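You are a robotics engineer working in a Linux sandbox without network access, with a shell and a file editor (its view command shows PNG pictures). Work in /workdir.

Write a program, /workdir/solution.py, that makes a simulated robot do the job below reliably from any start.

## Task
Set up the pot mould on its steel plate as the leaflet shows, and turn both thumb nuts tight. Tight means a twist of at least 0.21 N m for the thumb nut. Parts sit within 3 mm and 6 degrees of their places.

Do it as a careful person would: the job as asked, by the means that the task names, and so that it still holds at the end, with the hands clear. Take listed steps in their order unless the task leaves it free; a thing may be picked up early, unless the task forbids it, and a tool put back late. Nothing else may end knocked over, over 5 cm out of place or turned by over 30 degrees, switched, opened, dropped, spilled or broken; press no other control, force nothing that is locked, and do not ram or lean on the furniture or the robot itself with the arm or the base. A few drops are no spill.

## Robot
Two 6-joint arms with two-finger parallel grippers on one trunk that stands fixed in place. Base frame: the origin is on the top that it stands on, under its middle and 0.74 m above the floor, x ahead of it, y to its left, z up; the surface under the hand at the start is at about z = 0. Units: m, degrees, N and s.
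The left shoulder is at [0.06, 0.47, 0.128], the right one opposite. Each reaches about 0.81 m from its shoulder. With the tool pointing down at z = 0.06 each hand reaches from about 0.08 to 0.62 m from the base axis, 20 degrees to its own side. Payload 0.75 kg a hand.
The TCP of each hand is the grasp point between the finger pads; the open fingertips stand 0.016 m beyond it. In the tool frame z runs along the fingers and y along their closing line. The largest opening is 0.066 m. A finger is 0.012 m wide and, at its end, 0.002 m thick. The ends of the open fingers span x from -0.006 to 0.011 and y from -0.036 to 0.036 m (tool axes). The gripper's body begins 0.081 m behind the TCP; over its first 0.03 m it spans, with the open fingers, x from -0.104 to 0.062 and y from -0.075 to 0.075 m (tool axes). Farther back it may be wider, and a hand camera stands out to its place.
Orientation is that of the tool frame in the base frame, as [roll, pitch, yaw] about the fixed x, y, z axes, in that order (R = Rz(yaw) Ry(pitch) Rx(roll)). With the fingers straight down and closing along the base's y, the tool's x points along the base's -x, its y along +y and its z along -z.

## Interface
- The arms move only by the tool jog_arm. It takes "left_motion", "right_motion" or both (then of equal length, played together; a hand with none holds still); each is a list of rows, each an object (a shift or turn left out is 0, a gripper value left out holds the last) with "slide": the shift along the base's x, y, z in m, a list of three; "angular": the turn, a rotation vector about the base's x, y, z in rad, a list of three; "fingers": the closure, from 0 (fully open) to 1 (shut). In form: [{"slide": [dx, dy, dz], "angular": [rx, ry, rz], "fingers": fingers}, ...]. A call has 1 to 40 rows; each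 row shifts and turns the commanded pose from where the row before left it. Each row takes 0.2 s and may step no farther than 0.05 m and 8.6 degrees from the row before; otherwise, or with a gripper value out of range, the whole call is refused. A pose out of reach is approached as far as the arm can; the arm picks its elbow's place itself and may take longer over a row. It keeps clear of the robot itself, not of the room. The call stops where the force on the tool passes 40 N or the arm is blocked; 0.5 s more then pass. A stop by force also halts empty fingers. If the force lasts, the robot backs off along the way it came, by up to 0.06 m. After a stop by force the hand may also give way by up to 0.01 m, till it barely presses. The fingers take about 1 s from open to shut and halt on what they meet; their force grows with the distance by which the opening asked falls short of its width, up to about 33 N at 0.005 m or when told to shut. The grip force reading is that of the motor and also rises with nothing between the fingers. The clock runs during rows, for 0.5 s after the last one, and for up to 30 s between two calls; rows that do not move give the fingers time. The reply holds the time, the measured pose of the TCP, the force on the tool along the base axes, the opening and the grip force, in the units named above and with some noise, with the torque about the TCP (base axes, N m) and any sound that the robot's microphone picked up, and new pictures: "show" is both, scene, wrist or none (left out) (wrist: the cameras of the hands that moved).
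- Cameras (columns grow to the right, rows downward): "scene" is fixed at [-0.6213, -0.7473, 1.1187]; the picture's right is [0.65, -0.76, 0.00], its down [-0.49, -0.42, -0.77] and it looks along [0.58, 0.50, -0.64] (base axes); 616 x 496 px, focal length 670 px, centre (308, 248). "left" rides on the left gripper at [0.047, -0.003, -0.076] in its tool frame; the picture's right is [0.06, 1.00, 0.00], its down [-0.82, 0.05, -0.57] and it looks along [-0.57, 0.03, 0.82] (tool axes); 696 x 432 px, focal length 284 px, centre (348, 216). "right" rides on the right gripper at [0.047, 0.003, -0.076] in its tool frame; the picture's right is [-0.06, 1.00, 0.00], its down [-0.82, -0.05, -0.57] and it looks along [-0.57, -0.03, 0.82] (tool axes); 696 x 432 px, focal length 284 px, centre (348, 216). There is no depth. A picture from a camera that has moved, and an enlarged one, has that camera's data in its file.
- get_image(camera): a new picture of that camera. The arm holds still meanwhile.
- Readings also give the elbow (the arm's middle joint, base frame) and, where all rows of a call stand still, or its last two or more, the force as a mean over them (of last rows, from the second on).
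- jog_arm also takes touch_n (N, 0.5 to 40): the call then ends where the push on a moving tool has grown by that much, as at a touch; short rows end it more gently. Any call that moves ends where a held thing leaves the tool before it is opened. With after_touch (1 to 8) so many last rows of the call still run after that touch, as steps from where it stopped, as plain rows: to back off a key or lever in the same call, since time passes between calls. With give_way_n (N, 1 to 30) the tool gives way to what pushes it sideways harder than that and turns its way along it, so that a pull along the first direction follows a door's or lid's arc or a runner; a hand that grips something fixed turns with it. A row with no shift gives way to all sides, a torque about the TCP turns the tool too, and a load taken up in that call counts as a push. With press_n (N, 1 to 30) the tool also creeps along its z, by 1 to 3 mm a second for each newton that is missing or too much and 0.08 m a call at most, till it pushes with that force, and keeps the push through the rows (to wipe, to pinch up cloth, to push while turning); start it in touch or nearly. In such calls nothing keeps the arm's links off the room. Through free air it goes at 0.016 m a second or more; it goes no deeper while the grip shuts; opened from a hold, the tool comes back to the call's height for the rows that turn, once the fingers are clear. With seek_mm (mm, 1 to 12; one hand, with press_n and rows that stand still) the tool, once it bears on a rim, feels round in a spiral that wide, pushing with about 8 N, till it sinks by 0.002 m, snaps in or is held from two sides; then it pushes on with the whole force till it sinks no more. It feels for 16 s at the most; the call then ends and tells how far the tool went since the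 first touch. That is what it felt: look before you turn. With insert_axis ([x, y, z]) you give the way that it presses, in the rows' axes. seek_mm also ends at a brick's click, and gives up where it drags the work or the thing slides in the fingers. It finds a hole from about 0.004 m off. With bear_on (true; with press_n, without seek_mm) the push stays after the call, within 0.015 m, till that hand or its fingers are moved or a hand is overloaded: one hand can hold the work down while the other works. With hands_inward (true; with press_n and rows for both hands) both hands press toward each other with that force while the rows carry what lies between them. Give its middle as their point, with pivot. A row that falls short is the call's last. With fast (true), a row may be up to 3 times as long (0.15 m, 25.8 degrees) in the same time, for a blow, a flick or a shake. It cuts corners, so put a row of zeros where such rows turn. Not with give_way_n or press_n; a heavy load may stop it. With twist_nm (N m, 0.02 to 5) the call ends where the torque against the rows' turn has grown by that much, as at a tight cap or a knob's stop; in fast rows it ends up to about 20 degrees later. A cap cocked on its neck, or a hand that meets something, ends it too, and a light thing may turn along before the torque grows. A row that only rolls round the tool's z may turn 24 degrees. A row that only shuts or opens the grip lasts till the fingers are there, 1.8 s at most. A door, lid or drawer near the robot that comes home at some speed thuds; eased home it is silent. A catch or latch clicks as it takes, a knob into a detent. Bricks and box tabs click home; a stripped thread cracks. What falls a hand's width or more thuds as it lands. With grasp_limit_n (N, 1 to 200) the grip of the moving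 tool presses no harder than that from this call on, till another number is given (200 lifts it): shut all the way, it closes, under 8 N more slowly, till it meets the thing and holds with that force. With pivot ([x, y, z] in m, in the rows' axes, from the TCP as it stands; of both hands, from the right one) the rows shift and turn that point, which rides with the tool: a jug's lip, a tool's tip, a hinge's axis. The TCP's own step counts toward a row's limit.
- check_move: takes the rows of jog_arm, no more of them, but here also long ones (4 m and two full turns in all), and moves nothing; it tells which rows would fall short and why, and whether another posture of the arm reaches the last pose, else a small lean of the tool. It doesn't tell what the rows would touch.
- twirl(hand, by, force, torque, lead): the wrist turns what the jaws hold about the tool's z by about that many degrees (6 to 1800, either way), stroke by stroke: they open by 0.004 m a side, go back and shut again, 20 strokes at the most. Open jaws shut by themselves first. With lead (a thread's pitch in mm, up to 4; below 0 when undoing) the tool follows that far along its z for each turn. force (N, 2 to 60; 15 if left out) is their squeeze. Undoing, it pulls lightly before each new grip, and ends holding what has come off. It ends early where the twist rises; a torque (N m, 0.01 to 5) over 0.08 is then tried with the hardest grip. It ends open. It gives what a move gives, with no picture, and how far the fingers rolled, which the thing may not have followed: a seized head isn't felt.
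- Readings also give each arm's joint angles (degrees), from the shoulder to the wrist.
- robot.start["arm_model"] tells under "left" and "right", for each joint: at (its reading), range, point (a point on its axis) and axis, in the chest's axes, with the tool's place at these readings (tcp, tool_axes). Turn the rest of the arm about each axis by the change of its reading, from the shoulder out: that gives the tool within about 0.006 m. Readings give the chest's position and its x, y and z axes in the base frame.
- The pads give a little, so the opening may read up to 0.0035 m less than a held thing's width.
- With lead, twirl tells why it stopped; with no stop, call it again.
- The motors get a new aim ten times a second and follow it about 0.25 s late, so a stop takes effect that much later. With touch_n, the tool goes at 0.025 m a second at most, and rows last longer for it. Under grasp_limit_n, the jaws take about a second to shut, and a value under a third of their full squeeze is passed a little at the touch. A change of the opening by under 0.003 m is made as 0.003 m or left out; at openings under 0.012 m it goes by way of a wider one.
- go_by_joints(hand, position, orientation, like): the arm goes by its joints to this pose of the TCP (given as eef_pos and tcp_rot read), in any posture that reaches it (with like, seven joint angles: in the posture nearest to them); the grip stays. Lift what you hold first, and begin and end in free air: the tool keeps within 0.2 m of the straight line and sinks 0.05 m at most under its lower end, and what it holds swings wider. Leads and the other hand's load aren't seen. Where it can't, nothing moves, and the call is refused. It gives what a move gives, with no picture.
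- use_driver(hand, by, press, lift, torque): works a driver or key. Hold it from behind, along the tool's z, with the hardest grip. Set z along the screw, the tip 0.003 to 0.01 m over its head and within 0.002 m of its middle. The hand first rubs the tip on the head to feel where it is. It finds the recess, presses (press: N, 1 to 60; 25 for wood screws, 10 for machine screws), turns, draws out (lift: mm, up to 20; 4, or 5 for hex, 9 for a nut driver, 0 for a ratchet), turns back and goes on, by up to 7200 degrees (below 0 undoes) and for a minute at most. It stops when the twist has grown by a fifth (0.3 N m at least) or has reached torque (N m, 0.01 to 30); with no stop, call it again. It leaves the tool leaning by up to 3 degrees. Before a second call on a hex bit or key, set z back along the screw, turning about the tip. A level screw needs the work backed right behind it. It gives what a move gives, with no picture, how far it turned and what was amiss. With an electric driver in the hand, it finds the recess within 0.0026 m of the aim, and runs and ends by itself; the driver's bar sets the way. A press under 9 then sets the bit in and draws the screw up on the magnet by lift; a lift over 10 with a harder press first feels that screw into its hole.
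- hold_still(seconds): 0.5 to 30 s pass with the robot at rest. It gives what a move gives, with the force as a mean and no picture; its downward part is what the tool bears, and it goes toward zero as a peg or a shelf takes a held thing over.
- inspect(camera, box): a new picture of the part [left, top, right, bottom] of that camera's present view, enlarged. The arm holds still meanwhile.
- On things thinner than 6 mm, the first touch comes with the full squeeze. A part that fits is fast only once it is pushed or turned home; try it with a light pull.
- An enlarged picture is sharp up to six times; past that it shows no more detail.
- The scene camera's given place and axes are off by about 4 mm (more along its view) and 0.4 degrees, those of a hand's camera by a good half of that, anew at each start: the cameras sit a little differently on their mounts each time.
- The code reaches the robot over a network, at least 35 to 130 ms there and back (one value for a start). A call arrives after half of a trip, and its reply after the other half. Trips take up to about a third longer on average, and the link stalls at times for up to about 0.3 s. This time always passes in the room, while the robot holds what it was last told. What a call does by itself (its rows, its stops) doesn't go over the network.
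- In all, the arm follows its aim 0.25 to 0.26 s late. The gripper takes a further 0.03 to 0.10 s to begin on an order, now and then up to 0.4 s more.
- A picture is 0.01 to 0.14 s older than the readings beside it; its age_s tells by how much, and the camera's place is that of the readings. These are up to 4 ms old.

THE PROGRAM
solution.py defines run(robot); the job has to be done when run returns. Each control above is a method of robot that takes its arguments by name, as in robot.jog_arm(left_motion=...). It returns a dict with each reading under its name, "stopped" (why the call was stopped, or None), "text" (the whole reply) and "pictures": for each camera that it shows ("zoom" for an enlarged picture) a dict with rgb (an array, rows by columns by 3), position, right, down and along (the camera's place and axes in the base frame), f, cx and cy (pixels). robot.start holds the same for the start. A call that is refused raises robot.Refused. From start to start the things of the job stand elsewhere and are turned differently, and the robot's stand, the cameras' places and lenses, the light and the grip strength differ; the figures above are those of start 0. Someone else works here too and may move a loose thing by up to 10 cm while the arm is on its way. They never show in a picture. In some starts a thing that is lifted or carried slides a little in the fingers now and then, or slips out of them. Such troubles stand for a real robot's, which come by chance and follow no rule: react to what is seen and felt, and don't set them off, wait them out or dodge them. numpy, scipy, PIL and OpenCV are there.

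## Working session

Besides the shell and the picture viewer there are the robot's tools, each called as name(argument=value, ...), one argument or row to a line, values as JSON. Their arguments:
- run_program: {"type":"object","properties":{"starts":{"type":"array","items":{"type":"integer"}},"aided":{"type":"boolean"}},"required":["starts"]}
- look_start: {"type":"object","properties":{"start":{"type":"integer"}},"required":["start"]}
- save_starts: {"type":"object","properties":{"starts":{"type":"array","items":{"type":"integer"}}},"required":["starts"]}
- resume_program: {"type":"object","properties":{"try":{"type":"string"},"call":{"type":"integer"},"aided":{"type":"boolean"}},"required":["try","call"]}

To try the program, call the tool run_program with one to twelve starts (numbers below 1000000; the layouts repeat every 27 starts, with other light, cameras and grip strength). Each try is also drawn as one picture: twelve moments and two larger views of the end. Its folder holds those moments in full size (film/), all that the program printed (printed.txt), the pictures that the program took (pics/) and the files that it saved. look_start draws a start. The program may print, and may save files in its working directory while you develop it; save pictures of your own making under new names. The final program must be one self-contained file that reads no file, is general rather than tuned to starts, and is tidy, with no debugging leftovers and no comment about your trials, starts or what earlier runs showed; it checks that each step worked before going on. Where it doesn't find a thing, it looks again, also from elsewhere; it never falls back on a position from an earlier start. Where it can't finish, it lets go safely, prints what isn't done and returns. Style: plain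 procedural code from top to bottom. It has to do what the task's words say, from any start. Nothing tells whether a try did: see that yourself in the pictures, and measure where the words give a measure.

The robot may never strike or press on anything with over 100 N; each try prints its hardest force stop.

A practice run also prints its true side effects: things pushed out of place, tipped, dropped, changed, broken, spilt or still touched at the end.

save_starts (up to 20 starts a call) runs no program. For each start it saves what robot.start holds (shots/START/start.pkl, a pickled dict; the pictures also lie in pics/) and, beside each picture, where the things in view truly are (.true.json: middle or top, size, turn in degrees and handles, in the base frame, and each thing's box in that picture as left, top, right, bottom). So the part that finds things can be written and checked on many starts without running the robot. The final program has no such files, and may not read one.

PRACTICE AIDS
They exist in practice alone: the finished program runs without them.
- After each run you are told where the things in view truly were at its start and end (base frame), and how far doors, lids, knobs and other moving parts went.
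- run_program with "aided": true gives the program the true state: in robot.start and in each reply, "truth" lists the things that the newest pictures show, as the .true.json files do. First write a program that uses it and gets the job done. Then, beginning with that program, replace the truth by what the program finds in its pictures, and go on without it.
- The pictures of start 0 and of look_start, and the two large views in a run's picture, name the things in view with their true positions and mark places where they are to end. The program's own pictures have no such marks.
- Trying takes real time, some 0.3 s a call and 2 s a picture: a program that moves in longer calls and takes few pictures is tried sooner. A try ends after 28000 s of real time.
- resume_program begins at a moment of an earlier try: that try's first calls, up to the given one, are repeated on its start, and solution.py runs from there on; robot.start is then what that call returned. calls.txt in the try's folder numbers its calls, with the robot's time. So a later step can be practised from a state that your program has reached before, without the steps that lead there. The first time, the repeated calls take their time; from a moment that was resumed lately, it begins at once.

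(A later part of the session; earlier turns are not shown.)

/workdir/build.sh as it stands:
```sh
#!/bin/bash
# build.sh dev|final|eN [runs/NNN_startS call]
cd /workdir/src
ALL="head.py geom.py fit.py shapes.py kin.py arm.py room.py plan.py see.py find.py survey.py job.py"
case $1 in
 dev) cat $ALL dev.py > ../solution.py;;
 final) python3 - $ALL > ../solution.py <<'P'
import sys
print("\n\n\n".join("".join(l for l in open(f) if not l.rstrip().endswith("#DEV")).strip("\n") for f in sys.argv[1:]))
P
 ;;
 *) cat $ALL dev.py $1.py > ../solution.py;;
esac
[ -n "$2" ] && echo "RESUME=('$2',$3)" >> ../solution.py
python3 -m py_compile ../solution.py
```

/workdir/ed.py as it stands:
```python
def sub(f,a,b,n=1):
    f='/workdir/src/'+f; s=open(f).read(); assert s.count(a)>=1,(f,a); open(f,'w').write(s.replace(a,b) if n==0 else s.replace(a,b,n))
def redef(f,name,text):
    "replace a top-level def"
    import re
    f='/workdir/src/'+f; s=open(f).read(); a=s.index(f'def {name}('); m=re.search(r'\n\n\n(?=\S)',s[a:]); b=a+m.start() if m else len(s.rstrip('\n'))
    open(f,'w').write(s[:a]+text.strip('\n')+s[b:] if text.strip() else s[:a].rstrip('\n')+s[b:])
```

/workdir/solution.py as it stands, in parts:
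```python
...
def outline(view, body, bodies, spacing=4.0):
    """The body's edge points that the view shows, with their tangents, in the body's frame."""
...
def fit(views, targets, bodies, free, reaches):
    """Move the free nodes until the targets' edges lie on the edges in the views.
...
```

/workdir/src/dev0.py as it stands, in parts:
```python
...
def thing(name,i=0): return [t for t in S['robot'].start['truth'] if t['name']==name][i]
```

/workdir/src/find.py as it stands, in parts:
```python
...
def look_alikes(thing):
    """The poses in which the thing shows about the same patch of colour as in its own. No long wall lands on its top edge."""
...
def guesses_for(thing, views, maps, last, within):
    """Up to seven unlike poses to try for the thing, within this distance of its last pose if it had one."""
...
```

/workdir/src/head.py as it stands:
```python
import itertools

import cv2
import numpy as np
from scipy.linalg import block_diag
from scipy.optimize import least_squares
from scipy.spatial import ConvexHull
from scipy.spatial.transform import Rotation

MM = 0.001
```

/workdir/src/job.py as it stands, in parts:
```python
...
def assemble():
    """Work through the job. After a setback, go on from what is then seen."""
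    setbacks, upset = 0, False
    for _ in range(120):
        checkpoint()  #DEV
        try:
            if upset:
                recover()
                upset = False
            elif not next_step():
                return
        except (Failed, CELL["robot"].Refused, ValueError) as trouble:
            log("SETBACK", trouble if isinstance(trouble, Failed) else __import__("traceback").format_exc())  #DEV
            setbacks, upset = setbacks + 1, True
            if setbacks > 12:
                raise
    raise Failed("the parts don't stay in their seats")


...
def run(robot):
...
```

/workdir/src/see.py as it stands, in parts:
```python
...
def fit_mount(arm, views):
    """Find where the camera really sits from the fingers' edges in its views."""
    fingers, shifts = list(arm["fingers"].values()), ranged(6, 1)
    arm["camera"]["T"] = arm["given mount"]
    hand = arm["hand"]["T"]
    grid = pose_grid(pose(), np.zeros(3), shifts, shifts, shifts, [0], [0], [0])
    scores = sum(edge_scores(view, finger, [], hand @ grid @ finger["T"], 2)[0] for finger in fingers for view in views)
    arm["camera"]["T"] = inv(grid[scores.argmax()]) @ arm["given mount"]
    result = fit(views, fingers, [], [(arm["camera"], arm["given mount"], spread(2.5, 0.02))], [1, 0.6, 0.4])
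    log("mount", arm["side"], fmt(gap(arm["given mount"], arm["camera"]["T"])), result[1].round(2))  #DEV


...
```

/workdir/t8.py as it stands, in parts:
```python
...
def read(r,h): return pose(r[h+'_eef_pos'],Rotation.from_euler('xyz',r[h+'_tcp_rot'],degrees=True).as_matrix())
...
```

```bash
cd /workdir && cat src/find.py src/survey.py | grep -v '#DEV$'; cat src/dev.py
```

```text
# ---------------------------------------------------------------- finding things by colour and outline
# A colour is log(red / green), log(blue / green) and log(green), each less that of the table.

COLOURS = {
    "table": ((-0.03, -0.05, -0.15), (0.03, 0.05, 0.15)),
    "leaflet": ((-0.17, 0.07, -1.3), (-0.01, 0.32, 0.8)),
    "plate": ((-0.18, 0.17, -0.7), (-0.07, 0.33, -0.15)),
    "collar": ((0.33, -0.16, -1.7), (0.95, 0.25, -0.35)),
    "core": ((0.17, -0.6, -1.3), (0.65, -0.12, 0.05)),
    "end wall": ((-0.8, 0.31, -1.3), (-0.14, 0.9, 0.15)),
    "bar": ((0.095, -0.27, -1.5), (0.3, 0.07, -0.33)),
    "holder": ((0.05, -0.24, -1.0), (0.18, -0.08, 0.14)),
    "long wall": ((-0.14, 0.07, -0.22), (-0.02, 0.26, 0.5)),
    "pin": ((-0.06, -1.4, -0.7), (0.2, -0.35, 0.45)),
    "nut": ((-0.16, -0.03, -1.7), (0.05, 0.31, -0.5)),
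}
EITHER_WAY_UP = ("end wall", "collar", "bar")
RANDOM = np.random.default_rng(1)


def points_at(view, pixels, height):
    """Where the rays through these pixels come down to this height, or are 3 m long."""
    T = world(view["camera"])
    rays = np.c_[(pixels - view["centre"]) / view["f"], np.ones(len(pixels))] @ T[:3, :3].T
    return T[:3, 3] + rays * np.minimum((T[2, 3] - height) / np.maximum(-rays[:, 2], 1e-6), 3)[:, None]


def ground_in(view):
    """Where the rays through every fourth pixel meet the table's plane."""
    columns, rows = view["size"] // 4
    return points_at(view, (np.mgrid[:columns, :rows].T.reshape(-1, 2) + 0.5) * view["size"] / (columns, rows) - 0.5, 0)


def full_mask(view, coarse, margin=0):
    mask = cv2.resize(np.uint8(coarse).reshape(view["size"][::-1] // 4), tuple(view["size"]), interpolation=cv2.INTER_NEAREST)
    return cv2.dilate(mask, np.ones((2 * margin + 1,) * 2, np.uint8)) > 0


def covered_by(view, bodies, margin):
    """The mask of the pixels that show these bodies, or lie within the margin of them."""
    return full_mask(view, hidden(world(view["camera"])[:3, 3], ground_in(view), bodies), margin)


def within_cell(points):
    return (points[:, 0] > -0.25) & (points[:, 0] < CELL["back limit"]) & (abs(points[:, 1]) < SIDE_WALL)


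def colours_in(view):
    """Each pixel's colour, in thousandths, against that of the table nearby."""
    if "colours" not in view:
        red, green, blue = cv2.split(np.log(cv2.GaussianBlur(np.float32(view["rgb"]), (0, 0), 0.8) + 12))
        colour, ground = cv2.merge([red - green, blue - green, green]), ground_in(view)
        view["screened"], view["table"] = covered_by(view, view["robot"], 4), full_mask(view, within_cell(ground))
        small, usable = colour[::4, ::4], (view["table"] & ~view["screened"])[::4, ::4]
        usable &= ~covered_by(view, standing()[1:], 0)[::4, ::4]
        warm = small[usable & (abs(small - (0.1, -0.28, 5.1)) < (0.2, 0.22, 0.9)).all(2)]
        warm = warm[warm[:, 1] <= np.percentile(warm[:, 1], 70)] if len(warm) > 50 else [(0.13, -0.3, 5.1)]
        table = np.median(warm, 0)
        for tolerance, blur in (((0.045, 0.075, 0.6), 25), ((0.035, 0.06, 0.3), 9)):
            wood = np.float32((abs(small - table) < tolerance).all(2) & usable)[..., None]
            share = cv2.GaussianBlur(wood, (0, 0), blur)[..., None]
            table = (cv2.GaussianBlur(small * wood, (0, 0), blur) + 0.01 * table) / (share + 0.01)
        view["colours"] = np.int16(1000 * (colour - cv2.resize(np.float32(table), tuple(view["size"]))))
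    return view["colours"]


def has_colour(view, kind):
    low, high = (tuple(int(1000 * value) for value in corner) for corner in COLOURS[kind])
    return (cv2.inRange(colours_in(view), low, high) > 0) & ~view["screened"]


def outlined(view, mask):
    """The patches of the mask that are mostly bounded by edges, as a thing is and a glare on the table isn't."""
    count, patches = cv2.connectedComponents(np.uint8(mask))
    rim = mask & (cv2.erode(np.uint8(mask), np.ones((3, 3), np.uint8)) == 0)
    sharp = np.bincount(patches[rim], (edge_field(view, 2).max(0)[rim] > 90) - 0.45, count) > 0
    return mask & sharp[patches]


def colour_fit(view, kind):
    """For each pixel 1 if it has this kind's colour, -1 if it has the table's, and else a little under 0.

    A view in which the table is washed out tells nothing about the white walls."""
    own, table = has_colour(view, kind), has_colour(view, "table")
    if kind == "long wall":
        in_sight = view["table"] & ~view["screened"]
        if (in_sight & (view["rgb"][..., 1] > 245)).sum() > 0.5 * in_sight.sum():
            return np.zeros(own.shape, np.float32)
        own = outlined(view, own)
    return np.float32(1.15) * own - np.float32(0.85) * (table & ~own) - np.float32(0.15) * ~view["screened"]


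def colour_map(view, thing, on_others):
    """The colour's fit where no other thing accounts for it. With on_others the thing may lie on those of other colours."""
    match, others = colour_fit(view, thing["kind"]), standing(thing)[1:]
    alike = [other for other in others if not on_others or other["kind"] == thing["kind"]]
    alike += [node(pose((x, 0, 0)) @ other["T"], other["shape"]) for other in others if other["kind"] == "leaflet" for x in (0, -0.012)]
    match = np.where(covered_by(view, others, 1), np.maximum(match, 0), match) if on_others else match
    return match * (view["table"] & ~covered_by(view, alike, 2))


def colour_scores(views, maps, shape, poses):
    """For each pose the area of the thing's colour that it covers, less a share of that round it, and its area in view."""
    scores, areas = np.zeros(len(poses)), np.zeros(len(poses))
    skin, faces, count = shape["skin"], shape["faces"], len(shape["skin"])
    points = np.float32(np.c_[np.r_[skin, skin + 0.5 * (skin - skin.mean(0))], np.ones(2 * count)].T)
    # The white walls show their colour best where they face up. Their sides take on that of the table.
    lit = np.where(poses[:, 2, :3] @ faces.T > 0.5 * np.linalg.norm(faces, axis=1), 1, 0.2) if shape is SHAPES["long wall"] else 1
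    for view, match in zip(views, maps):
        seen = inv(world(view["camera"]))[:3] @ poses
        eyes = -(seen[:, None, :, 3] @ seen[:, :, :3])[:, 0]
        facing = np.maximum(eyes @ faces.T - (faces * skin).sum(1), 0) / np.linalg.norm(eyes - skin.mean(0), axis=1)[:, None]
        facing *= lit
        x, y, z = (np.float32(seen[:, k]) @ points for k in range(3))
        scale, (cx, cy) = np.float32(view["f"]) / np.maximum(z, 1e-3), np.float32(view["centre"])
        values = cv2.remap(match, cx + x * scale, cy + y * scale, cv2.INTER_LINEAR)
        scores += (facing * (values[:, :count] - 0.7 * np.maximum(values[:, count:], 0))).sum(1)
        areas += (facing * (values[:, :count] != 0)).sum(1)
    return scores / 0.7, areas


def on_table(poses, shape):
    """The poses, raised or lowered till the shape touches the table."""
    poses[:, 2, 3] = -(poses[:, 2, :3] @ shape["corners"].T).min(1)
    return poses


def scattered(poses, shape, sigma, count):
    """So many poses round each of these, itself the first, and none in the table."""
    d = RANDOM.normal(size=(len(poses), count, 6)) * sigma * RANDOM.integers(2, size=(len(poses), count, 6))
    d[:, 0] = 0
    poses, d, middle = np.repeat(poses, count, 0), d.reshape(-1, 6), shape["skin"].mean(0)
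    centres = poses[:, :3, :3] @ middle + poses[:, :3, 3] + d[:, :3]
    poses[:, :3, :3] = turn(d[:, 3:]) @ poses[:, :3, :3]
    poses[:, :3, 3] = centres - poses[:, :3, :3] @ middle
    poses[:, 2, 3] = np.maximum(poses[:, 2, 3], on_table(poses.copy(), shape)[:, 2, 3])
    return poses


def likely_poses(views, maps, thing, fallen, around, within):
    """A few poses round a point in which the thing best covers patches of its colour: upright on the table, or fallen anyhow."""
    shape, seeds = thing["shape"], []
    middle = shape["skin"].mean(0)
    rests = np.array(resting_turns() if fallen else [pose()])
    for view, match in zip(views, maps):
        pixels = np.argwhere(match > 0.3)[:, ::-1]
        count = min(8 * len(pixels), (9000 if fallen else 6000) // len(views))
        if count:
            poses = rests[RANDOM.integers(len(rests), size=count)]
            poses[:, :3, :3] = turn(np.outer(RANDOM.uniform(0, 2 * np.pi, count), (0, 0, 1))) @ poses[:, :3, :3]
            offsets = (on_table(poses, shape)[:, :3, :3] @ RANDOM.choice(shape["skin"], count)[..., None])[..., 0]
            poses[:, 2, 3] += fallen * RANDOM.choice([0, 0, 0, 0.013, 0.04, 0.07, 0.09], count)
            centres = points_at(view, pixels[RANDOM.integers(len(pixels), size=count)], poses[:, 2, 3] + offsets[:, 2])
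            poses[:, :3, 3] = centres - offsets
            seeds += list(poses[np.hypot(*(centres[:, :2] - around[:2]).T) < within])
    if not seeds:
        return []
    seeds, best = np.array(seeds), []
    for T in seeds[np.argsort(-colour_scores(views, maps, shape, seeds)[0])][:600]:
        apart = [np.linalg.norm(carry(T, middle) - carry(other, middle)) > 0.8 * shape["radius"] for other in best]
        if len(best) < 12 and apart.count(False) < (4 if fallen else 2):
            best.append(T)
    best = np.array(best)
    for scale in 0.72 ** np.arange(11):
        sigma = scale * np.r_[0.3 * shape["radius"] * np.array([1, 1, 0.5 * fallen]), 0.25 * fallen, 0.25 * fallen, 0.3]
        poses = scattered(best, shape, sigma, 60)
        scores = colour_scores(views, maps, shape, poses)[0].reshape(len(best), 60)
        best = poses[np.arange(len(best)) * 60 + scores.argmax(1)]
    scores, areas = colour_scores(views, maps, shape, best)
    return [best[k] for k in np.argsort(-scores) if scores[k] > max(0.12 * areas[k], 0.25 * scores.max(), 1e-5)]


def resting_turns():
    return [spin("x", angle) for angle in (0, 90, 180, 270)] + [spin("y", angle) for angle in (90, 270)]


def half_turn(shape, axis):
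    """The pose that turns the shape half round about its middle."""
    middle = shape["middle"] * (0, 0, 1)
    return pose(middle) @ spin(axis, 180) @ pose(-middle)


def look_alikes(thing):
    """The poses in which the thing shows about the same patch of colour as in its own. No long wall lands on its top edge."""
    kind, T, shape = thing["kind"], thing["T"], thing["shape"]
    if kind == "pin" and thing["fell"]:
        head = shape["skin"].mean(0)
        turns = [pose()] + [spin("z", yaw) @ spin("y", 85) for yaw in range(0, 360, 12)]
        return [T] + [pose(carry(T, head)) @ other @ pose(-head) for other in turns]
    turns = [spin("z", yaw) for yaw in {"long wall": (0, 180), "nut": (0, 15, 30)}.get(kind, (0,))]
    if thing["fell"] and kind not in EITHER_WAY_UP:
        turns += [half_turn(shape, "x") @ other for other in turns]
    return [T @ other for other in turns if kind != "long wall" or not thing["fell"] or (T @ other)[2, 2] > -0.9]


def fit_thing(views, thing, reach, camera_doubt):
    """Fit the thing's outline from about reach mm off. Gives the share of it that was matched and the number of points."""
    bodies, views = standing()[1:], [dict(view, camera=node(world(view["camera"]))) for view in views]
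    turns = ranged(1, 1 / 3) * min(12, np.degrees(reach * MM / thing["shape"]["radius"]))
    search_near(views, thing, ranged(reach, min(reach / 4, 4)), turns, bodies)
    doubt = spread(reach, 6) if thing["fell"] else spread((reach, reach, 0.1), (0.05, 0.05, 5))
    free = [(thing, thing["T"], doubt)] + [(view["camera"], view["camera"]["T"], camera_doubt) for view in views]
    _, share, count = fit(views, [thing], bodies, free, [r for r in (12, 8, 5, 3, 2, 1.3) if r <= 0.7 * reach + 1])
    return share[0], count[0]


def guesses_for(thing, views, maps, last, within):
    """Up to seven unlike poses to try for the thing, within this distance of its last pose if it had one."""
    area = (np.zeros(3), np.inf) if last is None else (carry(last, thing["shape"]["middle"]), thing["shape"]["radius"] + within)
    poses, guesses = likely_poses(views, maps, thing, False, *area), []
    if thing["fell"]:
        poses = [last] * (last is not None) + poses[:1] + likely_poses(views, maps, thing, True, *area)
    for T in poses:
        if all(np.linalg.norm(gap(T, other) * (1, 1, 1, 0.03, 0.03, 0.03)) > 0.004 for other in guesses):
            guesses.append(T)
    return guesses[:7]


def best_fitting(thing, guesses, views, maps, roughly):
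    """The pose near one of the guesses in which the thing best fits the views' edges and colours, or None if it fits in none."""
    shape, best = thing["shape"], (0, 0, None)
    for guess in guesses:
        sizes = [colour_scores([view], [match], shape, guess[None])[1][0] * view["f"] / np.linalg.norm(gap(world(view["camera"]), guess)[:3])
                 for view, match in zip(views, maps)]
        near = [views[k] for k in np.argsort(sizes)[-4:]]
        thing["T"] = guess
        for thing["T"] in look_alikes(thing):
            share, count = fit_thing(near, thing, max(6, 60 * shape["radius"] * (1 + roughly)), spread(4, 1))
            score, area = colour_scores(views, maps, shape, thing["T"][None])
            if share > 0.44 + 12 / (count + 25) and score[0] > 0.05 * area[0] and share ** 4 * count > best[0]:
                best = share ** 4 * count, share, thing["T"]
        if best[1] > 0.7 and not thing["fell"]:
            break
    return best[2]


def find(thing, views, roughly=False, within=np.inf, searches=1):
    """Look for the thing in these views and note its pose. Roughly, the cameras may be some degrees off.

    Patches of its colour that turn out to be something else are left out of further searches."""
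    thing["T"] = None
    maps, refuted = [colour_map(view, thing, thing["fell"]) for view in views], []
    for _ in range(searches):
        left = [np.where(covered_by(view, refuted, 3), np.minimum(match, 0), match) for view, match in zip(views, maps)]
        guesses = guesses_for(thing, views, left, thing["last"], within)
        thing["T"] = best_fitting(thing, guesses, views, maps, roughly)
        if thing["T"] is not None:
            return True
        refuted += [node(guess, thing["shape"]) for guess in guesses]
    return False


def find_leaflet(leaflet, views):
    """Look for the leaflet, which stands facing the robot: first for its printed face, then for its outline and ruled lines."""
    face = np.array([on_board(x, up) for x in np.linspace(-190, 190, 12) for up in np.linspace(20, 280, 7)]) * MM
    beside = np.array([on_board(x, up) for x in (-245, 245) for up in np.linspace(40, 280, 7)]
                      + [on_board(x, up) for x in np.linspace(-190, 190, 12) for up in (-25, 330)]) * MM
    grid = pose_grid(flat(0.55, 0, -90), (0.55, 0, 0), ranged(300, 15), ranged(450, 15), [0], [0], [0], ranged(12, 12))
    scores = np.zeros(len(grid))
    for view in views:
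        paper = np.float32(has_colour(view, "leaflet"))
        printed = cv2.blur(np.float32(edge_field(view, 2).max(0) > 128), (15, 15))
        match = np.minimum(cv2.blur(paper, (15, 15)) / 0.3, printed / 0.25).clip(0, 1) - 0.5
        match = cv2.copyMakeBorder((match * ~view["screened"])[1:-1, 1:-1], 1, 1, 1, 1, cv2.BORDER_CONSTANT)
        scores += sample(match, project(view, carry_all(grid, face))[0]).mean(1)
        scores -= sample(np.maximum(match, 0), project(view, carry_all(grid, beside))[0]).mean(1)
    best, tried = (0, None), []
    for T in grid[np.argsort(-scores)[:60]]:
        if len(tried) < 3 and all(np.linalg.norm(gap(T, other)[:3]) > 0.04 for other in tried):
            tried.append(T)
            leaflet["T"] = T
            share, count = fit_thing(views, leaflet, 32, spread(4, 1))
            if share > max(0.5, best[0]) and count > 150:
                best = share, leaflet["T"]
    leaflet["T"] = best[1]
    return best[1] is not None
# ---------------------------------------------------------------- getting to know the table

KINDS = ("plate", "leaflet", "collar", "core", "end wall", "end wall", "bar", "holder", "long wall", "long wall",
         "pin", "pin", "nut", "nut")
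TABLE = np.array([(x, y, z) for x in (-0.15, 0.65) for y in (-0.45, 0.55) for z in (0, 0.1)])
OVER_ALL, OVER_PARTS = 0.28, 0.12
LOOKOUTS = ((45, 90), (45, -90), (45, 0), (10, 0), (85, 0), (80, 90), (15, -90), (105, -60), (60, 45))


def first_look():
    """Find the plate and the leaflet with the hands high over everything. Gives the views."""
    plate, leaflet = THINGS[:2]
    views = []
    for arm in ARMS.values():
        drawn_in = np.where([0, 1, 1, 0, 1, 0], raised(arm, 0), arm["q"])
        move(arm, eased(arm["q"], drawn_in))
    for inward in (40, 65, 15, 85):
        arrived = [arm for arm in ARMS.values() if travel(arm, raised(arm, inward))]
        scene, shots = snapshot(snap("scene", TABLE)), [snap(arm["side"]) for arm in arrived]
        for arm, shot in zip(arrived, shots):
            fit_mount(arm, [shot])
        for view in [scene] + [snapshot(shot) for shot in shots]:
            if CELL["sightings"] or find(plate, [view], roughly=view is not scene):
                views += [view for arm, shot in zip(arrived, shots) for view in sight_plate(arm, shot, 9)]
            if CELL["sightings"]:
                break
        views.append(scene)
        if CELL["sightings"] and find_leaflet(leaflet, views):
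            CELL["back limit"], CELL["floor"] = corners_of(leaflet)[:, 0].max(), OVER_PARTS
            return views
    raise Failed("the plate and the leaflet can't be made out")


def align_scene():
    """Find how the scene camera really stands from the plate and the leaflet in its view."""
    plate, leaflet, camera = *THINGS[:2], CELL["lenses"]["scene"]["camera"]
    view, given, place = snap("scene", corners_of(plate, leaflet)), camera["T"], leaflet["T"]
    angles, bodies = ranged(1.2, 0.15), all_bodies()[1:]
    grid = pose_grid(pose(), given[:3, 3], [0], [0], [0], angles, angles, angles[::2])
    camera["T"] = inv(grid[edge_scores(view, plate, bodies, grid @ plate["T"], 2, 150)[0].argmax()]) @ given
    free = [(camera, given, spread(6, 0.5)), (leaflet, place, spread((4, 4, 0.1), (0.05, 0.05, 1)))]
    _, share, count = fit([view], [plate, leaflet], bodies, free, [8, 5, 3, 2])
    if share[0] < 0.65 or count[0] < 100:
        camera["T"], leaflet["T"] = given, place


def look_round(inward, roll):
    """Views of the table by both hands, from high up."""
    arrived = [arm for arm in ARMS.values() if travel(arm, raised(arm, inward, roll=roll), FULL_OPENING)]
    return [snapshot(snap(arm["side"])) for arm in arrived]


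def look_down_at(point):
    """Views of the table round this point by both hands."""
    views = []
    for arm in ARMS.values():
        q = viewpoint(arm, np.array([(*point[:2], 0.02)]), 0.33, 70, outward(arm, point), standing() + arm_bodies(other_arm(arm)))
        if q is not None and travel(arm, q, FULL_OPENING):
            views.append(snapshot(snap(arm["side"])))
        make_way(arm, arm_bodies(other_arm(arm)))
    return views


def come_to_rest(part):
    """Make a fallen part's pose exact where it lies level, or on the table, and take the handiest of those that look the same."""
    T, shape = part["T"], part["shape"]
    if part["kind"] in EITHER_WAY_UP and T[2, 2] < 0:
        T = T @ half_turn(shape, "x")
    if part["kind"] == "pin":
        T = T @ spin("z", np.degrees(np.arctan2(-T[2, 1], -T[2, 0])))
    upward = max((rest[2, :3] for rest in resting_turns()), key=lambda way: way @ T[2, :3])
    tilt, middle = np.cross(T[:3, :3] @ upward, (0, 0, 1)), carry(T, shape["middle"])
    if np.linalg.norm(tilt) < 0.0012 / shape["radius"] + 0.015:
        T = pose(middle, turn(tilt)) @ pose(-middle) @ T
    part["T"] = on_table(T[None].copy(), shape)[0] if carry(T, shape["corners"])[:, 2].min() < 0.005 else T


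def fit_all_ways(wide, close, part):
    """Fit a fallen part, which may lie anyhow, to wide and close views. Gives the matched share of its outline."""
    shape, bodies = part["shape"], standing()[1:]
    for scale in 0.72 ** np.arange(8):
        poses = scattered(part["T"][None], shape, scale * np.repeat([0.003 + 0.06 * shape["radius"], 0.14], 3), 1200)
        scores = sum(edge_scores(view, part, bodies, poses, 1 + (scale > 0.3), 150)[0] for view in wide)
        part["T"] = poses[scores.argmax()]
    share, count = fit_thing(close, part, 3, HAND_SPREAD)
    return share * count / (count + 40)


def look_closely(part):
    """Find out from nearby, and from several sides, how a fallen part lies. Its place is forgotten if it isn't there."""
    wide, close, results = [], [], []
    points = corners_of(part) + 0.012 * np.sign(corners_of(part) - middle_of(part))
    for arm in ARMS.values():
        for dip, swing in ((42, 35), (55, -35)):
            q = viewpoint(arm, points, 0.17 + part["shape"]["radius"], dip, outward(arm, middle_of(part)) + swing,
                          standing() + arm_bodies(other_arm(arm)))
            if q is not None and travel(arm, q, FULL_OPENING):
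                wide.append(snapshot(snap(arm["side"])))
                close.append(snapshot(snap(arm["side"], points)))
        make_way(arm, arm_bodies(other_arm(arm)))
    if wide:
        maps = [colour_map(view, part, True) for view in wide]
        for part["T"] in guesses_for(part, wide, maps, part["T"], 0.05) + [part["last"]] * (part["last"] is not None):
            for part["T"] in look_alikes(part)[:1 if part["kind"] == "pin" else None]:
                results.append((fit_all_ways(wide, close, part) + 0.015 * part["T"][2, 2], part["T"]))
            if max(match for match, _ in results) > 0.75:
                break
        match, part["T"] = max(results, key=lambda result: result[0])
        if match < 0.57:
            part["T"] = None
            return
    come_to_rest(part)


def survey():
    """Find the things whose places aren't known, from as many lookouts as it takes, and from three at least if they are many.

    A lost thing is first looked for near its last place."""
    CELL["floor"], plate = OVER_PARTS, CELL["plate"]
    lost = [thing for thing in THINGS if thing["T"] is None]
    least = 3 if len(lost) > 8 else 1
    views = [view for thing in lost[:3] if thing["last"] is not None for view in look_down_at(carry(thing["last"], thing["shape"]["middle"]))]
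    for count, (inward, roll) in enumerate(LOOKOUTS, 1):
        views += look_round(inward, roll)
        if count == 1 and least > 1:
            align_scene()
        if count % 3 == 1:
            views.append(snapshot(snap("scene", TABLE)))
        for thing in lost:
            thing["fell"] |= thing["T"] is None and thing["kind"] in GRIPS and count > least + 3
            within, searches = 0.12 + 0.01 * count ** 2, 1 + (count > least + 1)
            if thing["T"] is None and count >= least + thing["fell"] and find(thing, views, False, within, searches):
                if thing is plate and plate["T"][:3, 0] @ CELL["plate axis"] < 0:
                    plate["T"] = plate["T"] @ spin("z", 180)
        if all(thing["T"] is not None for thing in lost):
            break
    else:
        raise Failed("not found: " + ", ".join(thing["kind"] for thing in lost if thing["T"] is None))
    CELL["floor"] = 0.0
    for thing in lost:
        if thing["fell"]:
            look_closely(thing)


def all_in_place(arm):
    """Whether the loose things in the hand's view still stand where they did. The places of others are forgotten."""
    view, shifts = snapshot(snap(arm["side"])), ranged(16, 4)
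    for thing in standing(*THINGS[:2])[1:]:
        if thing["parent"] is None:
            poses = pose_grid(thing["T"], np.zeros(3), shifts, shifts, [0], [0], [0], [0])
            scores, areas = colour_scores([view], [colour_map(view, thing, True)], thing["shape"], poses)
            if areas.min() > 0 and (scores / areas).max() < -0.55:
                forget(thing)
    return all(thing["T"] is not None for thing in THINGS)
import pickle, time
LOG=open('log.txt','w'); KEPT=[0]
def log(*a): print(f"[{CELL.get('time',0):.0f}]",*a,file=LOG,flush=True)
def fmt(d): return ' '.join(f'{x:5.1f}' for x in d[:3]*1e3)+' /'+' '.join(f'{x:5.1f}' for x in np.degrees(d[3:]))
def log_move(arm,rows,reply):
    odd=[l for l in reply['text'].split('\n') if not l.startswith(('left_','right_','time_s','chest','stops so far','hardest press','head pan')) and 'joints allow' not in l]
    if odd: log('  !!',arm['side'],len(rows),odd,reply[arm['side']+'_joint angles'])
def keep(view,targets,tag):
    im=np.clip(view['rgb'],0,255).astype(np.uint8).copy(); bodies=all_bodies(); cols=((0,255,0),(255,0,255),(0,255,255),(255,255,0))
    for k,t in enumerate(targets):
        pts,tan=outline(view,t,bodies)
        if len(pts):
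            for a in np.round(project(view,carry(world(t),pts))[0]).astype(int): im[a[1],a[0]]=cols[min(k,1)]
    KEPT[0]+=1; cv2.imwrite(f'k{KEPT[0]:03d}_{tag}.png',im[...,::-1]); LOG.write(f'k{KEPT[0]} ')
def spy(part,always=False):
    if part is None or 'truth' not in CELL['robot'].start or not(always or part['kind'] in SPY): return ''
    T=CELL['robot'].get_image(camera='scene')['truth']; m=middle_of(part)
    if not T: return 'TRUE ?'
    t=min(T,key=lambda t:np.linalg.norm(np.array(t['centre'])-m)+(0 if part['kind'].split()[0] in t['name'] else 1))
    return f"TRUE {t['name']} {t['centre']} yaw {t['yaw']} tilt {t['tilt']} {t['foot_top_z']}"
SPY=()

class Counting:
    def __init__(s,r,n=0): s.r=r; s.n=n; s.start=r.start; s.Refused=r.Refused
    def __getattr__(s,name):
        def call(**k):
            s.n+=1; return getattr(s.r,name)(**k)
        return call
def checkpoint():
    n=CELL['robot'].n; log('CK',n)
    cell={k:v for k,v in CELL.items() if k not in('robot','reply')}
    cell['lenses']={k:{a:b for a,b in v.items() if not isinstance(a,tuple) and a not in('rgb','tone')} for k,v in CELL['lenses'].items()}
    for x in THINGS: x.pop('ways',None)
    pickle.dump((ARMS,THINGS,cell),open(f'ck{n}.pkl','wb'))
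_run=run
RESUME=None
def run(robot):
    t0=time.time()
    try:
        if RESUME is None: _run(Counting(robot))
        else:
            a,t,c=pickle.load(open(f'/workdir/{RESUME[0]}/ck{RESUME[1]}.pkl','rb'))
            ARMS.update(a); THINGS[:]=t; CELL.update(c); CELL['robot']=Counting(robot,RESUME[1])
            for x in THINGS:
                x['shape']=SHAPES[x['kind']]
                for k,v in (('fell',False),('doubted',False),('tight',False),('failures',[]),('last',None)): x.setdefault(k,v)
            for a in ARMS.values(): a.setdefault('trail',[])
            CELL.setdefault('side limit',0.58); CELL.setdefault('plate axis',np.array([1,0,0]))
            try: assemble()
            except Failed as e: print('Not done:',e); log('FAILED',e)
    finally:
        log('END real',round(time.time()-t0),'cpu',round(time.process_time()))
def dump(part,wide,close):
    strip=lambda vs:[{k:v for k,v in w.items() if k in('rgb','camera','f','centre','size','robot')} for w in vs]
    pickle.dump((THINGS,[t is part for t in THINGS].index(True),strip(wide),strip(close),CELL['back limit']),open(f'close{CELL["robot"].n}.pkl','wb'))
```

```bash
cd /workdir && grep -n "#DEV" src/{geom,fit,shapes,kin,arm,room,plan,see,find,survey}.py | cut -c1-220; ./build.sh final; wc solution.py; awk '{ if (length($0)>126) print NR": "length($0)}' solution.py | tr '\n' ' '
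cat > lint.py <<'E'
import ast,sys,collections,builtins
src=open('solution.py').read(); tree=ast.parse(src)
loads=collections.Counter(n.id for n in ast.walk(tree) if isinstance(n,ast.Name) and isinstance(n.ctx,ast.Load))
top=set()
for n in tree.body:
    if isinstance(n,(ast.FunctionDef,ast.ClassDef)): top.add(n.name)
    elif isinstance(n,ast.Assign): top|={m.id for t in n.targets for m in ast.walk(t) if isinstance(m,ast.Name)}
    elif isinstance(n,(ast.Import,ast.ImportFrom)): top|={(a.asname or a.name) for a in n.names}
print('unused top:',[t for t in top if not loads[t]])
for f in tree.body:
    if isinstance(f,ast.FunctionDef):
        st={n.id for n in ast.walk(f) if isinstance(n,ast.Name) and isinstance(n.ctx,ast.Store)}|{a.arg for g in ast.walk(f) if isinstance(g,ast.arguments) for a in g.args+([g.vararg] if g.vararg else [])+([g.kwarg] if g.kwarg else [])}|{g.name for g in ast.walk(f) if isinstance(g,(ast.FunctionDef,ast.ExceptHandler)) and g is not f and g.name}
        ld={n.id for n in ast.walk(f) if isinstance(n,ast.Name) and isinstance(n.ctx,ast.Load)}
        un=st-ld-{'_'}; und=ld-st-top-set(dir(builtins)); sh=st&top
        if un or und or sh: print(f.name,'unused',un or '','undefined',und or '','shadows',sh or '')
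E
python3 lint.py
```

```text
src/arm.py:68:    CELL["time"] = reply["time_s"]  #DEV
src/arm.py:69:    CELL["reply"] = reply  #DEV
src/arm.py:80:        log("DROP", part["kind"], world(part)[:3, 3].round(3))  #DEV
src/arm.py:122:        log_move(arm, rows, reply)  #DEV
src/arm.py:177:        log("   settle", fmt(gap(goal, arm["hand"]["T"])), f"miss {miss:.2f}")  #DEV
src/arm.py:199:    log_move(arm, [row], CELL["reply"])  #DEV
src/room.py:141:            log("  no route", arm["side"], np.degrees(arm["q"]).round(), np.degrees(goal).round())  #DEV
src/room.py:143:        log("   route", arm["side"], [np.degrees(q).round() for q in [arm["q"]] + stops]) if len(stops) > 1 else None  #DEV
src/see.py:58:    log("mount", arm["side"], fmt(gap(arm["given mount"], arm["camera"]["T"])), result[1].round(2))  #DEV
src/see.py:71:    log("sight", arm["side"], np.degrees(arm["read"]).round(), fmt(gap(true_pose(arm["side"], arm["read"], arm["errors"]), hand["T"])), share.round(2), count)  #DEV
src/see.py:72:    keep(view, [plate], "sight")  #DEV
src/see.py:99:    CELL["misfit"] = np.linalg.norm(result.fun[27:].reshape(-1, 6), axis=1).round(1)  #DEV
src/see.py:159:        log("    guess", shift, fmt(gap(before, part["T"])), round(share, 2), count)  #DEV
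src/see.py:163:    log("  look", part["kind"], fmt(gap(before, part["T"])), "hand", fmt(gap(read, hand["T"])), round(share, 2), count)  #DEV
src/see.py:164:    keep(views[0], [part], "look")  #DEV
src/see.py:202:    if len(results) > 1: log("    hand", [(round(r[0], 2), fmt(gap(read, r[1]))) for r in results], count.sum())  #DEV
src/see.py:218:    log("  PLATE", fmt(gap(unshifted[0][1], plate["T"])), round(match, 2), round(shifted, 2))  #DEV
src/see.py:253:    log("  work", part["kind"], fmt(gap(start[0][1], part["T"])), "hand", fmt(gap(free[0][1], arm["hand"]["T"])), np.round([r[1][0] for r in results], 2), share[1:].round(2), count, [fmt(gap(T, n["T"])) fo
src/see.py:254:    for view in views: keep(view, [part] + mould, "work")  #DEV
src/find.py:170:    log("   likely", thing["kind"], (scores * 1e4).round(1), (scores / (areas + 1e-9)).round(2))  #DEV
src/find.py:231:            log("    try", thing["kind"], fmt(gap(pose(), thing["T"])), round(share, 2), count, (score / (area + 1e-9)).round(2))  #DEV
src/find.py:275:            log("    leaflet", fmt(gap(pose(), T)), fmt(gap(pose(), leaflet["T"])), round(share, 2), count)  #DEV
src/survey.py:43:    log("scene", fmt(gap(given, camera["T"])), share.round(2), count)  #DEV
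src/survey.py:44:    keep(view, [plate, leaflet], "scene")  #DEV
src/survey.py:88:    log("    close", fmt(gap(pose(), part["T"])), round(share, 2), count)  #DEV
src/survey.py:104:    dump(part, wide, close)  #DEV
src/survey.py:113:        log("CLOSE", part["kind"], round(match, 2), (middle_of(part) * 1e3).round(), part["T"][2, :3].round(2), spy(part, True))  #DEV
src/survey.py:114:        for view in close: keep(view, [part], "close")  #DEV
src/survey.py:139:                log("SURVEY", count, thing["kind"], fmt(gap(pose(), thing["T"])))  #DEV
src/survey.py:160:                log("MOVED", thing["kind"], (scores / areas).max(), areas.mean() * 1e4)  #DEV
src/survey.py:161:                keep(view, [thing], "moved")  #DEV
  2300  14891 113880 solution.py
293: 127 447: 130 767: 130 849: 129 1410: 136 1421: 130 1454: 129 1522: 128 1533: 129 1536: 141 1567: 128 1648: 130 1656: 130 1713: 142 1802: 141 1851: 127 1893: 128 unused top: ['run']
solid unused  undefined  shadows {'lower'}
make_shape unused  undefined  shadows {'along'}
hidden unused  undefined  shadows {'enter'}
edge_offsets unused  undefined  shadows {'reach'}
fit unused  undefined  shadows {'reach'}
gauge unused  undefined  shadows {'along'}
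best_move unused  undefined  shadows {'seated'}
by_way_of unused  undefined  shadows {'seated'}
viewpoint unused  undefined  shadows {'dip', 'swing'}
ranged unused  undefined  shadows {'reach'}
fit_mount unused {'result'} undefined  shadows 
calibrate unused  undefined  shadows {'dip', 'swing'}
fit_thing unused  undefined  shadows {'reach'}
look_closely unused  undefined  shadows {'swing', 'dip'}
assemble unused {'trouble'} undefined  shadows 
```

```bash
cd /workdir && python3 - <<'E'
import re,glob
from ed import *
files=['geom','fit','shapes','kin','arm','room','plan','see','find','survey','job']
ren={'lower':'lower_to','along':'both_ways','enter':'enter_seat','reach':'go_to','seated':'in_mould','dip':'dip_to','swing':'swing_round'}
for f in files:
    p=f'src/{f}.py'; s=open(p).read()
    for a,b in ren.items():
        s=re.sub(r'(?<![\w."])'+a+r'\(',b+'(',s)
    open(p,'w').write(s)
sub('see.py','''    result = fit(views, fingers''','''    fit(views, fingers''')
sub('see.py',''', result[1].round(2))  #DEV''',''')  #DEV''')
sub('job.py','''            setbacks, upset = setbacks + 1, True
''','''            print("Setback:", trouble)
            setbacks, upset = setbacks + 1, True
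''')
sub('find.py','''        for thing["T"] in look_alikes(thing):
''','''        for alike in look_alikes(thing):
            thing["T"] = alike
''')
sub('survey.py','''        for part["T"] in guesses_for(part, wide, maps, part["T"], 0.05) + [part["last"]] * (part["last"] is not None):
            for part["T"] in look_alikes(part)[:1 if part["kind"] == "pin" else None]:
''','''        for guess in guesses_for(part, wide, maps, part["T"], 0.05) + [part["last"]] * (part["last"] is not None):
            part["T"] = guess
            for alike in look_alikes(part)[:1 if part["kind"] == "pin" else None]:
                part["T"] = alike
''')
s=open('src/head.py').read()
open('src/head.py','w').write('''"""Set up the pot mould on its steel plate and turn both thumb nuts tight.

The arms first learn their own errors by looking at the plate, and find every part by its colour and outline.
One hand then moves one part at a time, in the leaflet's order, while the other hand's camera watches from the
side. Each part is measured in the fingers and again in its seat. What has slipped, fallen or been moved is looked
for anew. The nuts are turned stroke by stroke till the wrist feels them tight. run(), at the end, is the way in.
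"""
'''+s)
E
./build.sh final; python3 lint.py; awk '{ if (length($0)>125) print NR": "$0}' solution.py; grep -n "lower_to\|both_ways\|go_to\|in_mould" solution.py | wc -l
```

```text
unused top: ['run']
300:                     found.append((view, k, points, normals, (pixels * normals).sum(1)[:, None] + offsets, clear, width, scale))
454:     "nut": make_shape([solid(circle(0, 16, 6, 8), circle(0, 16, 18, 8)), solid(circle(0, 10, 0, 16), circle(0, 10, 6, 16), True)],
774:     return np.array([room_between(some, bodies) - spare, 3 * table.min(), walls.min() + TRAVEL_ROOM, wrist_ahead - 0.075, itself])
856:     postures = (raised(arm, *angles) for angles in itertools.product((15, 0, 35, -20), (-18, -5, -35), (85, 65, 105), (105, 70)))
1000:     rests = on_table(np.array([pose(-rest[:3, :3] @ part["shape"]["middle"], rest[:3, :3]) for rest in rests]), part["shape"])
1355:     mask = cv2.resize(np.uint8(coarse).reshape(view["size"][::-1] // 4), tuple(view["size"]), interpolation=cv2.INTER_NEAREST)
1417:     alike += [node(pose((x, 0, 0)) @ other["T"], other["shape"]) for other in others if other["kind"] == "leaflet" for x in (0, -0.012)]
1428:     lit = np.where(poses[:, 2, :3] @ faces.T > 0.5 * np.linalg.norm(faces, axis=1), 1, 0.2) if shape is SHAPES["long wall"] else 1
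1461:     """A few poses round a point in which the thing best covers patches of its colour: upright on the table, or fallen anyhow."""
1504:     """The poses in which the thing shows about the same patch of colour as in its own. No long wall lands on its top edge."""
1529:     area = (np.zeros(3), np.inf) if last is None else (carry(last, thing["shape"]["middle"]), thing["shape"]["radius"] + within)
1540:     """The pose near one of the guesses in which the thing best fits the views' edges and colours, or None if it fits in none."""
1543:         sizes = [colour_scores([view], [match], shape, guess[None])[1][0] * view["f"] / np.linalg.norm(gap(world(view["camera"]), guess)[:3])
1575:     """Look for the leaflet, which stands facing the robot: first for its printed face, then for its outline and ruled lines."""
1656:         q = viewpoint(arm, np.array([(*point[:2], 0.02)]), 0.33, 70, outward(arm, point), standing() + arm_bodies(other_arm(arm)))
1664:     """Make a fallen part's pose exact where it lies level, or on the table, and take the handiest of those that look the same."""
1717:     """Find the things whose places aren't known, from as many lookouts as it takes, and from three at least if they are many.
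1723:     views = [view for thing in lost[:3] if thing["last"] is not None for view in look_down_at(carry(thing["last"], thing["shape"]["middle"]))]
1812:     there = (slide(arm, off_part(goal, depth + 0.016), learn=1.0) and settle(arm, off_part(goal, depth + 0.006), TIPS, gauge(goal, 1.2, 0.7))
1861:         slid = pose_grid(before, PAD, ranged(8, 1) * step, [0], ranged(10, 1) * step, droops * step, ranged(14, 1) * step, [0])
1875:     """The hand's pose that holds the part this high over its place. If that is far from the plan, its way is checked anew."""
1903:     allowed = gauge(plan["end"], *(AIM[part["kind"]] if plan["seated"] else (1, 1) if lean_of(plan["end"]) > 1 else (2.5, 2.5)))
22
```

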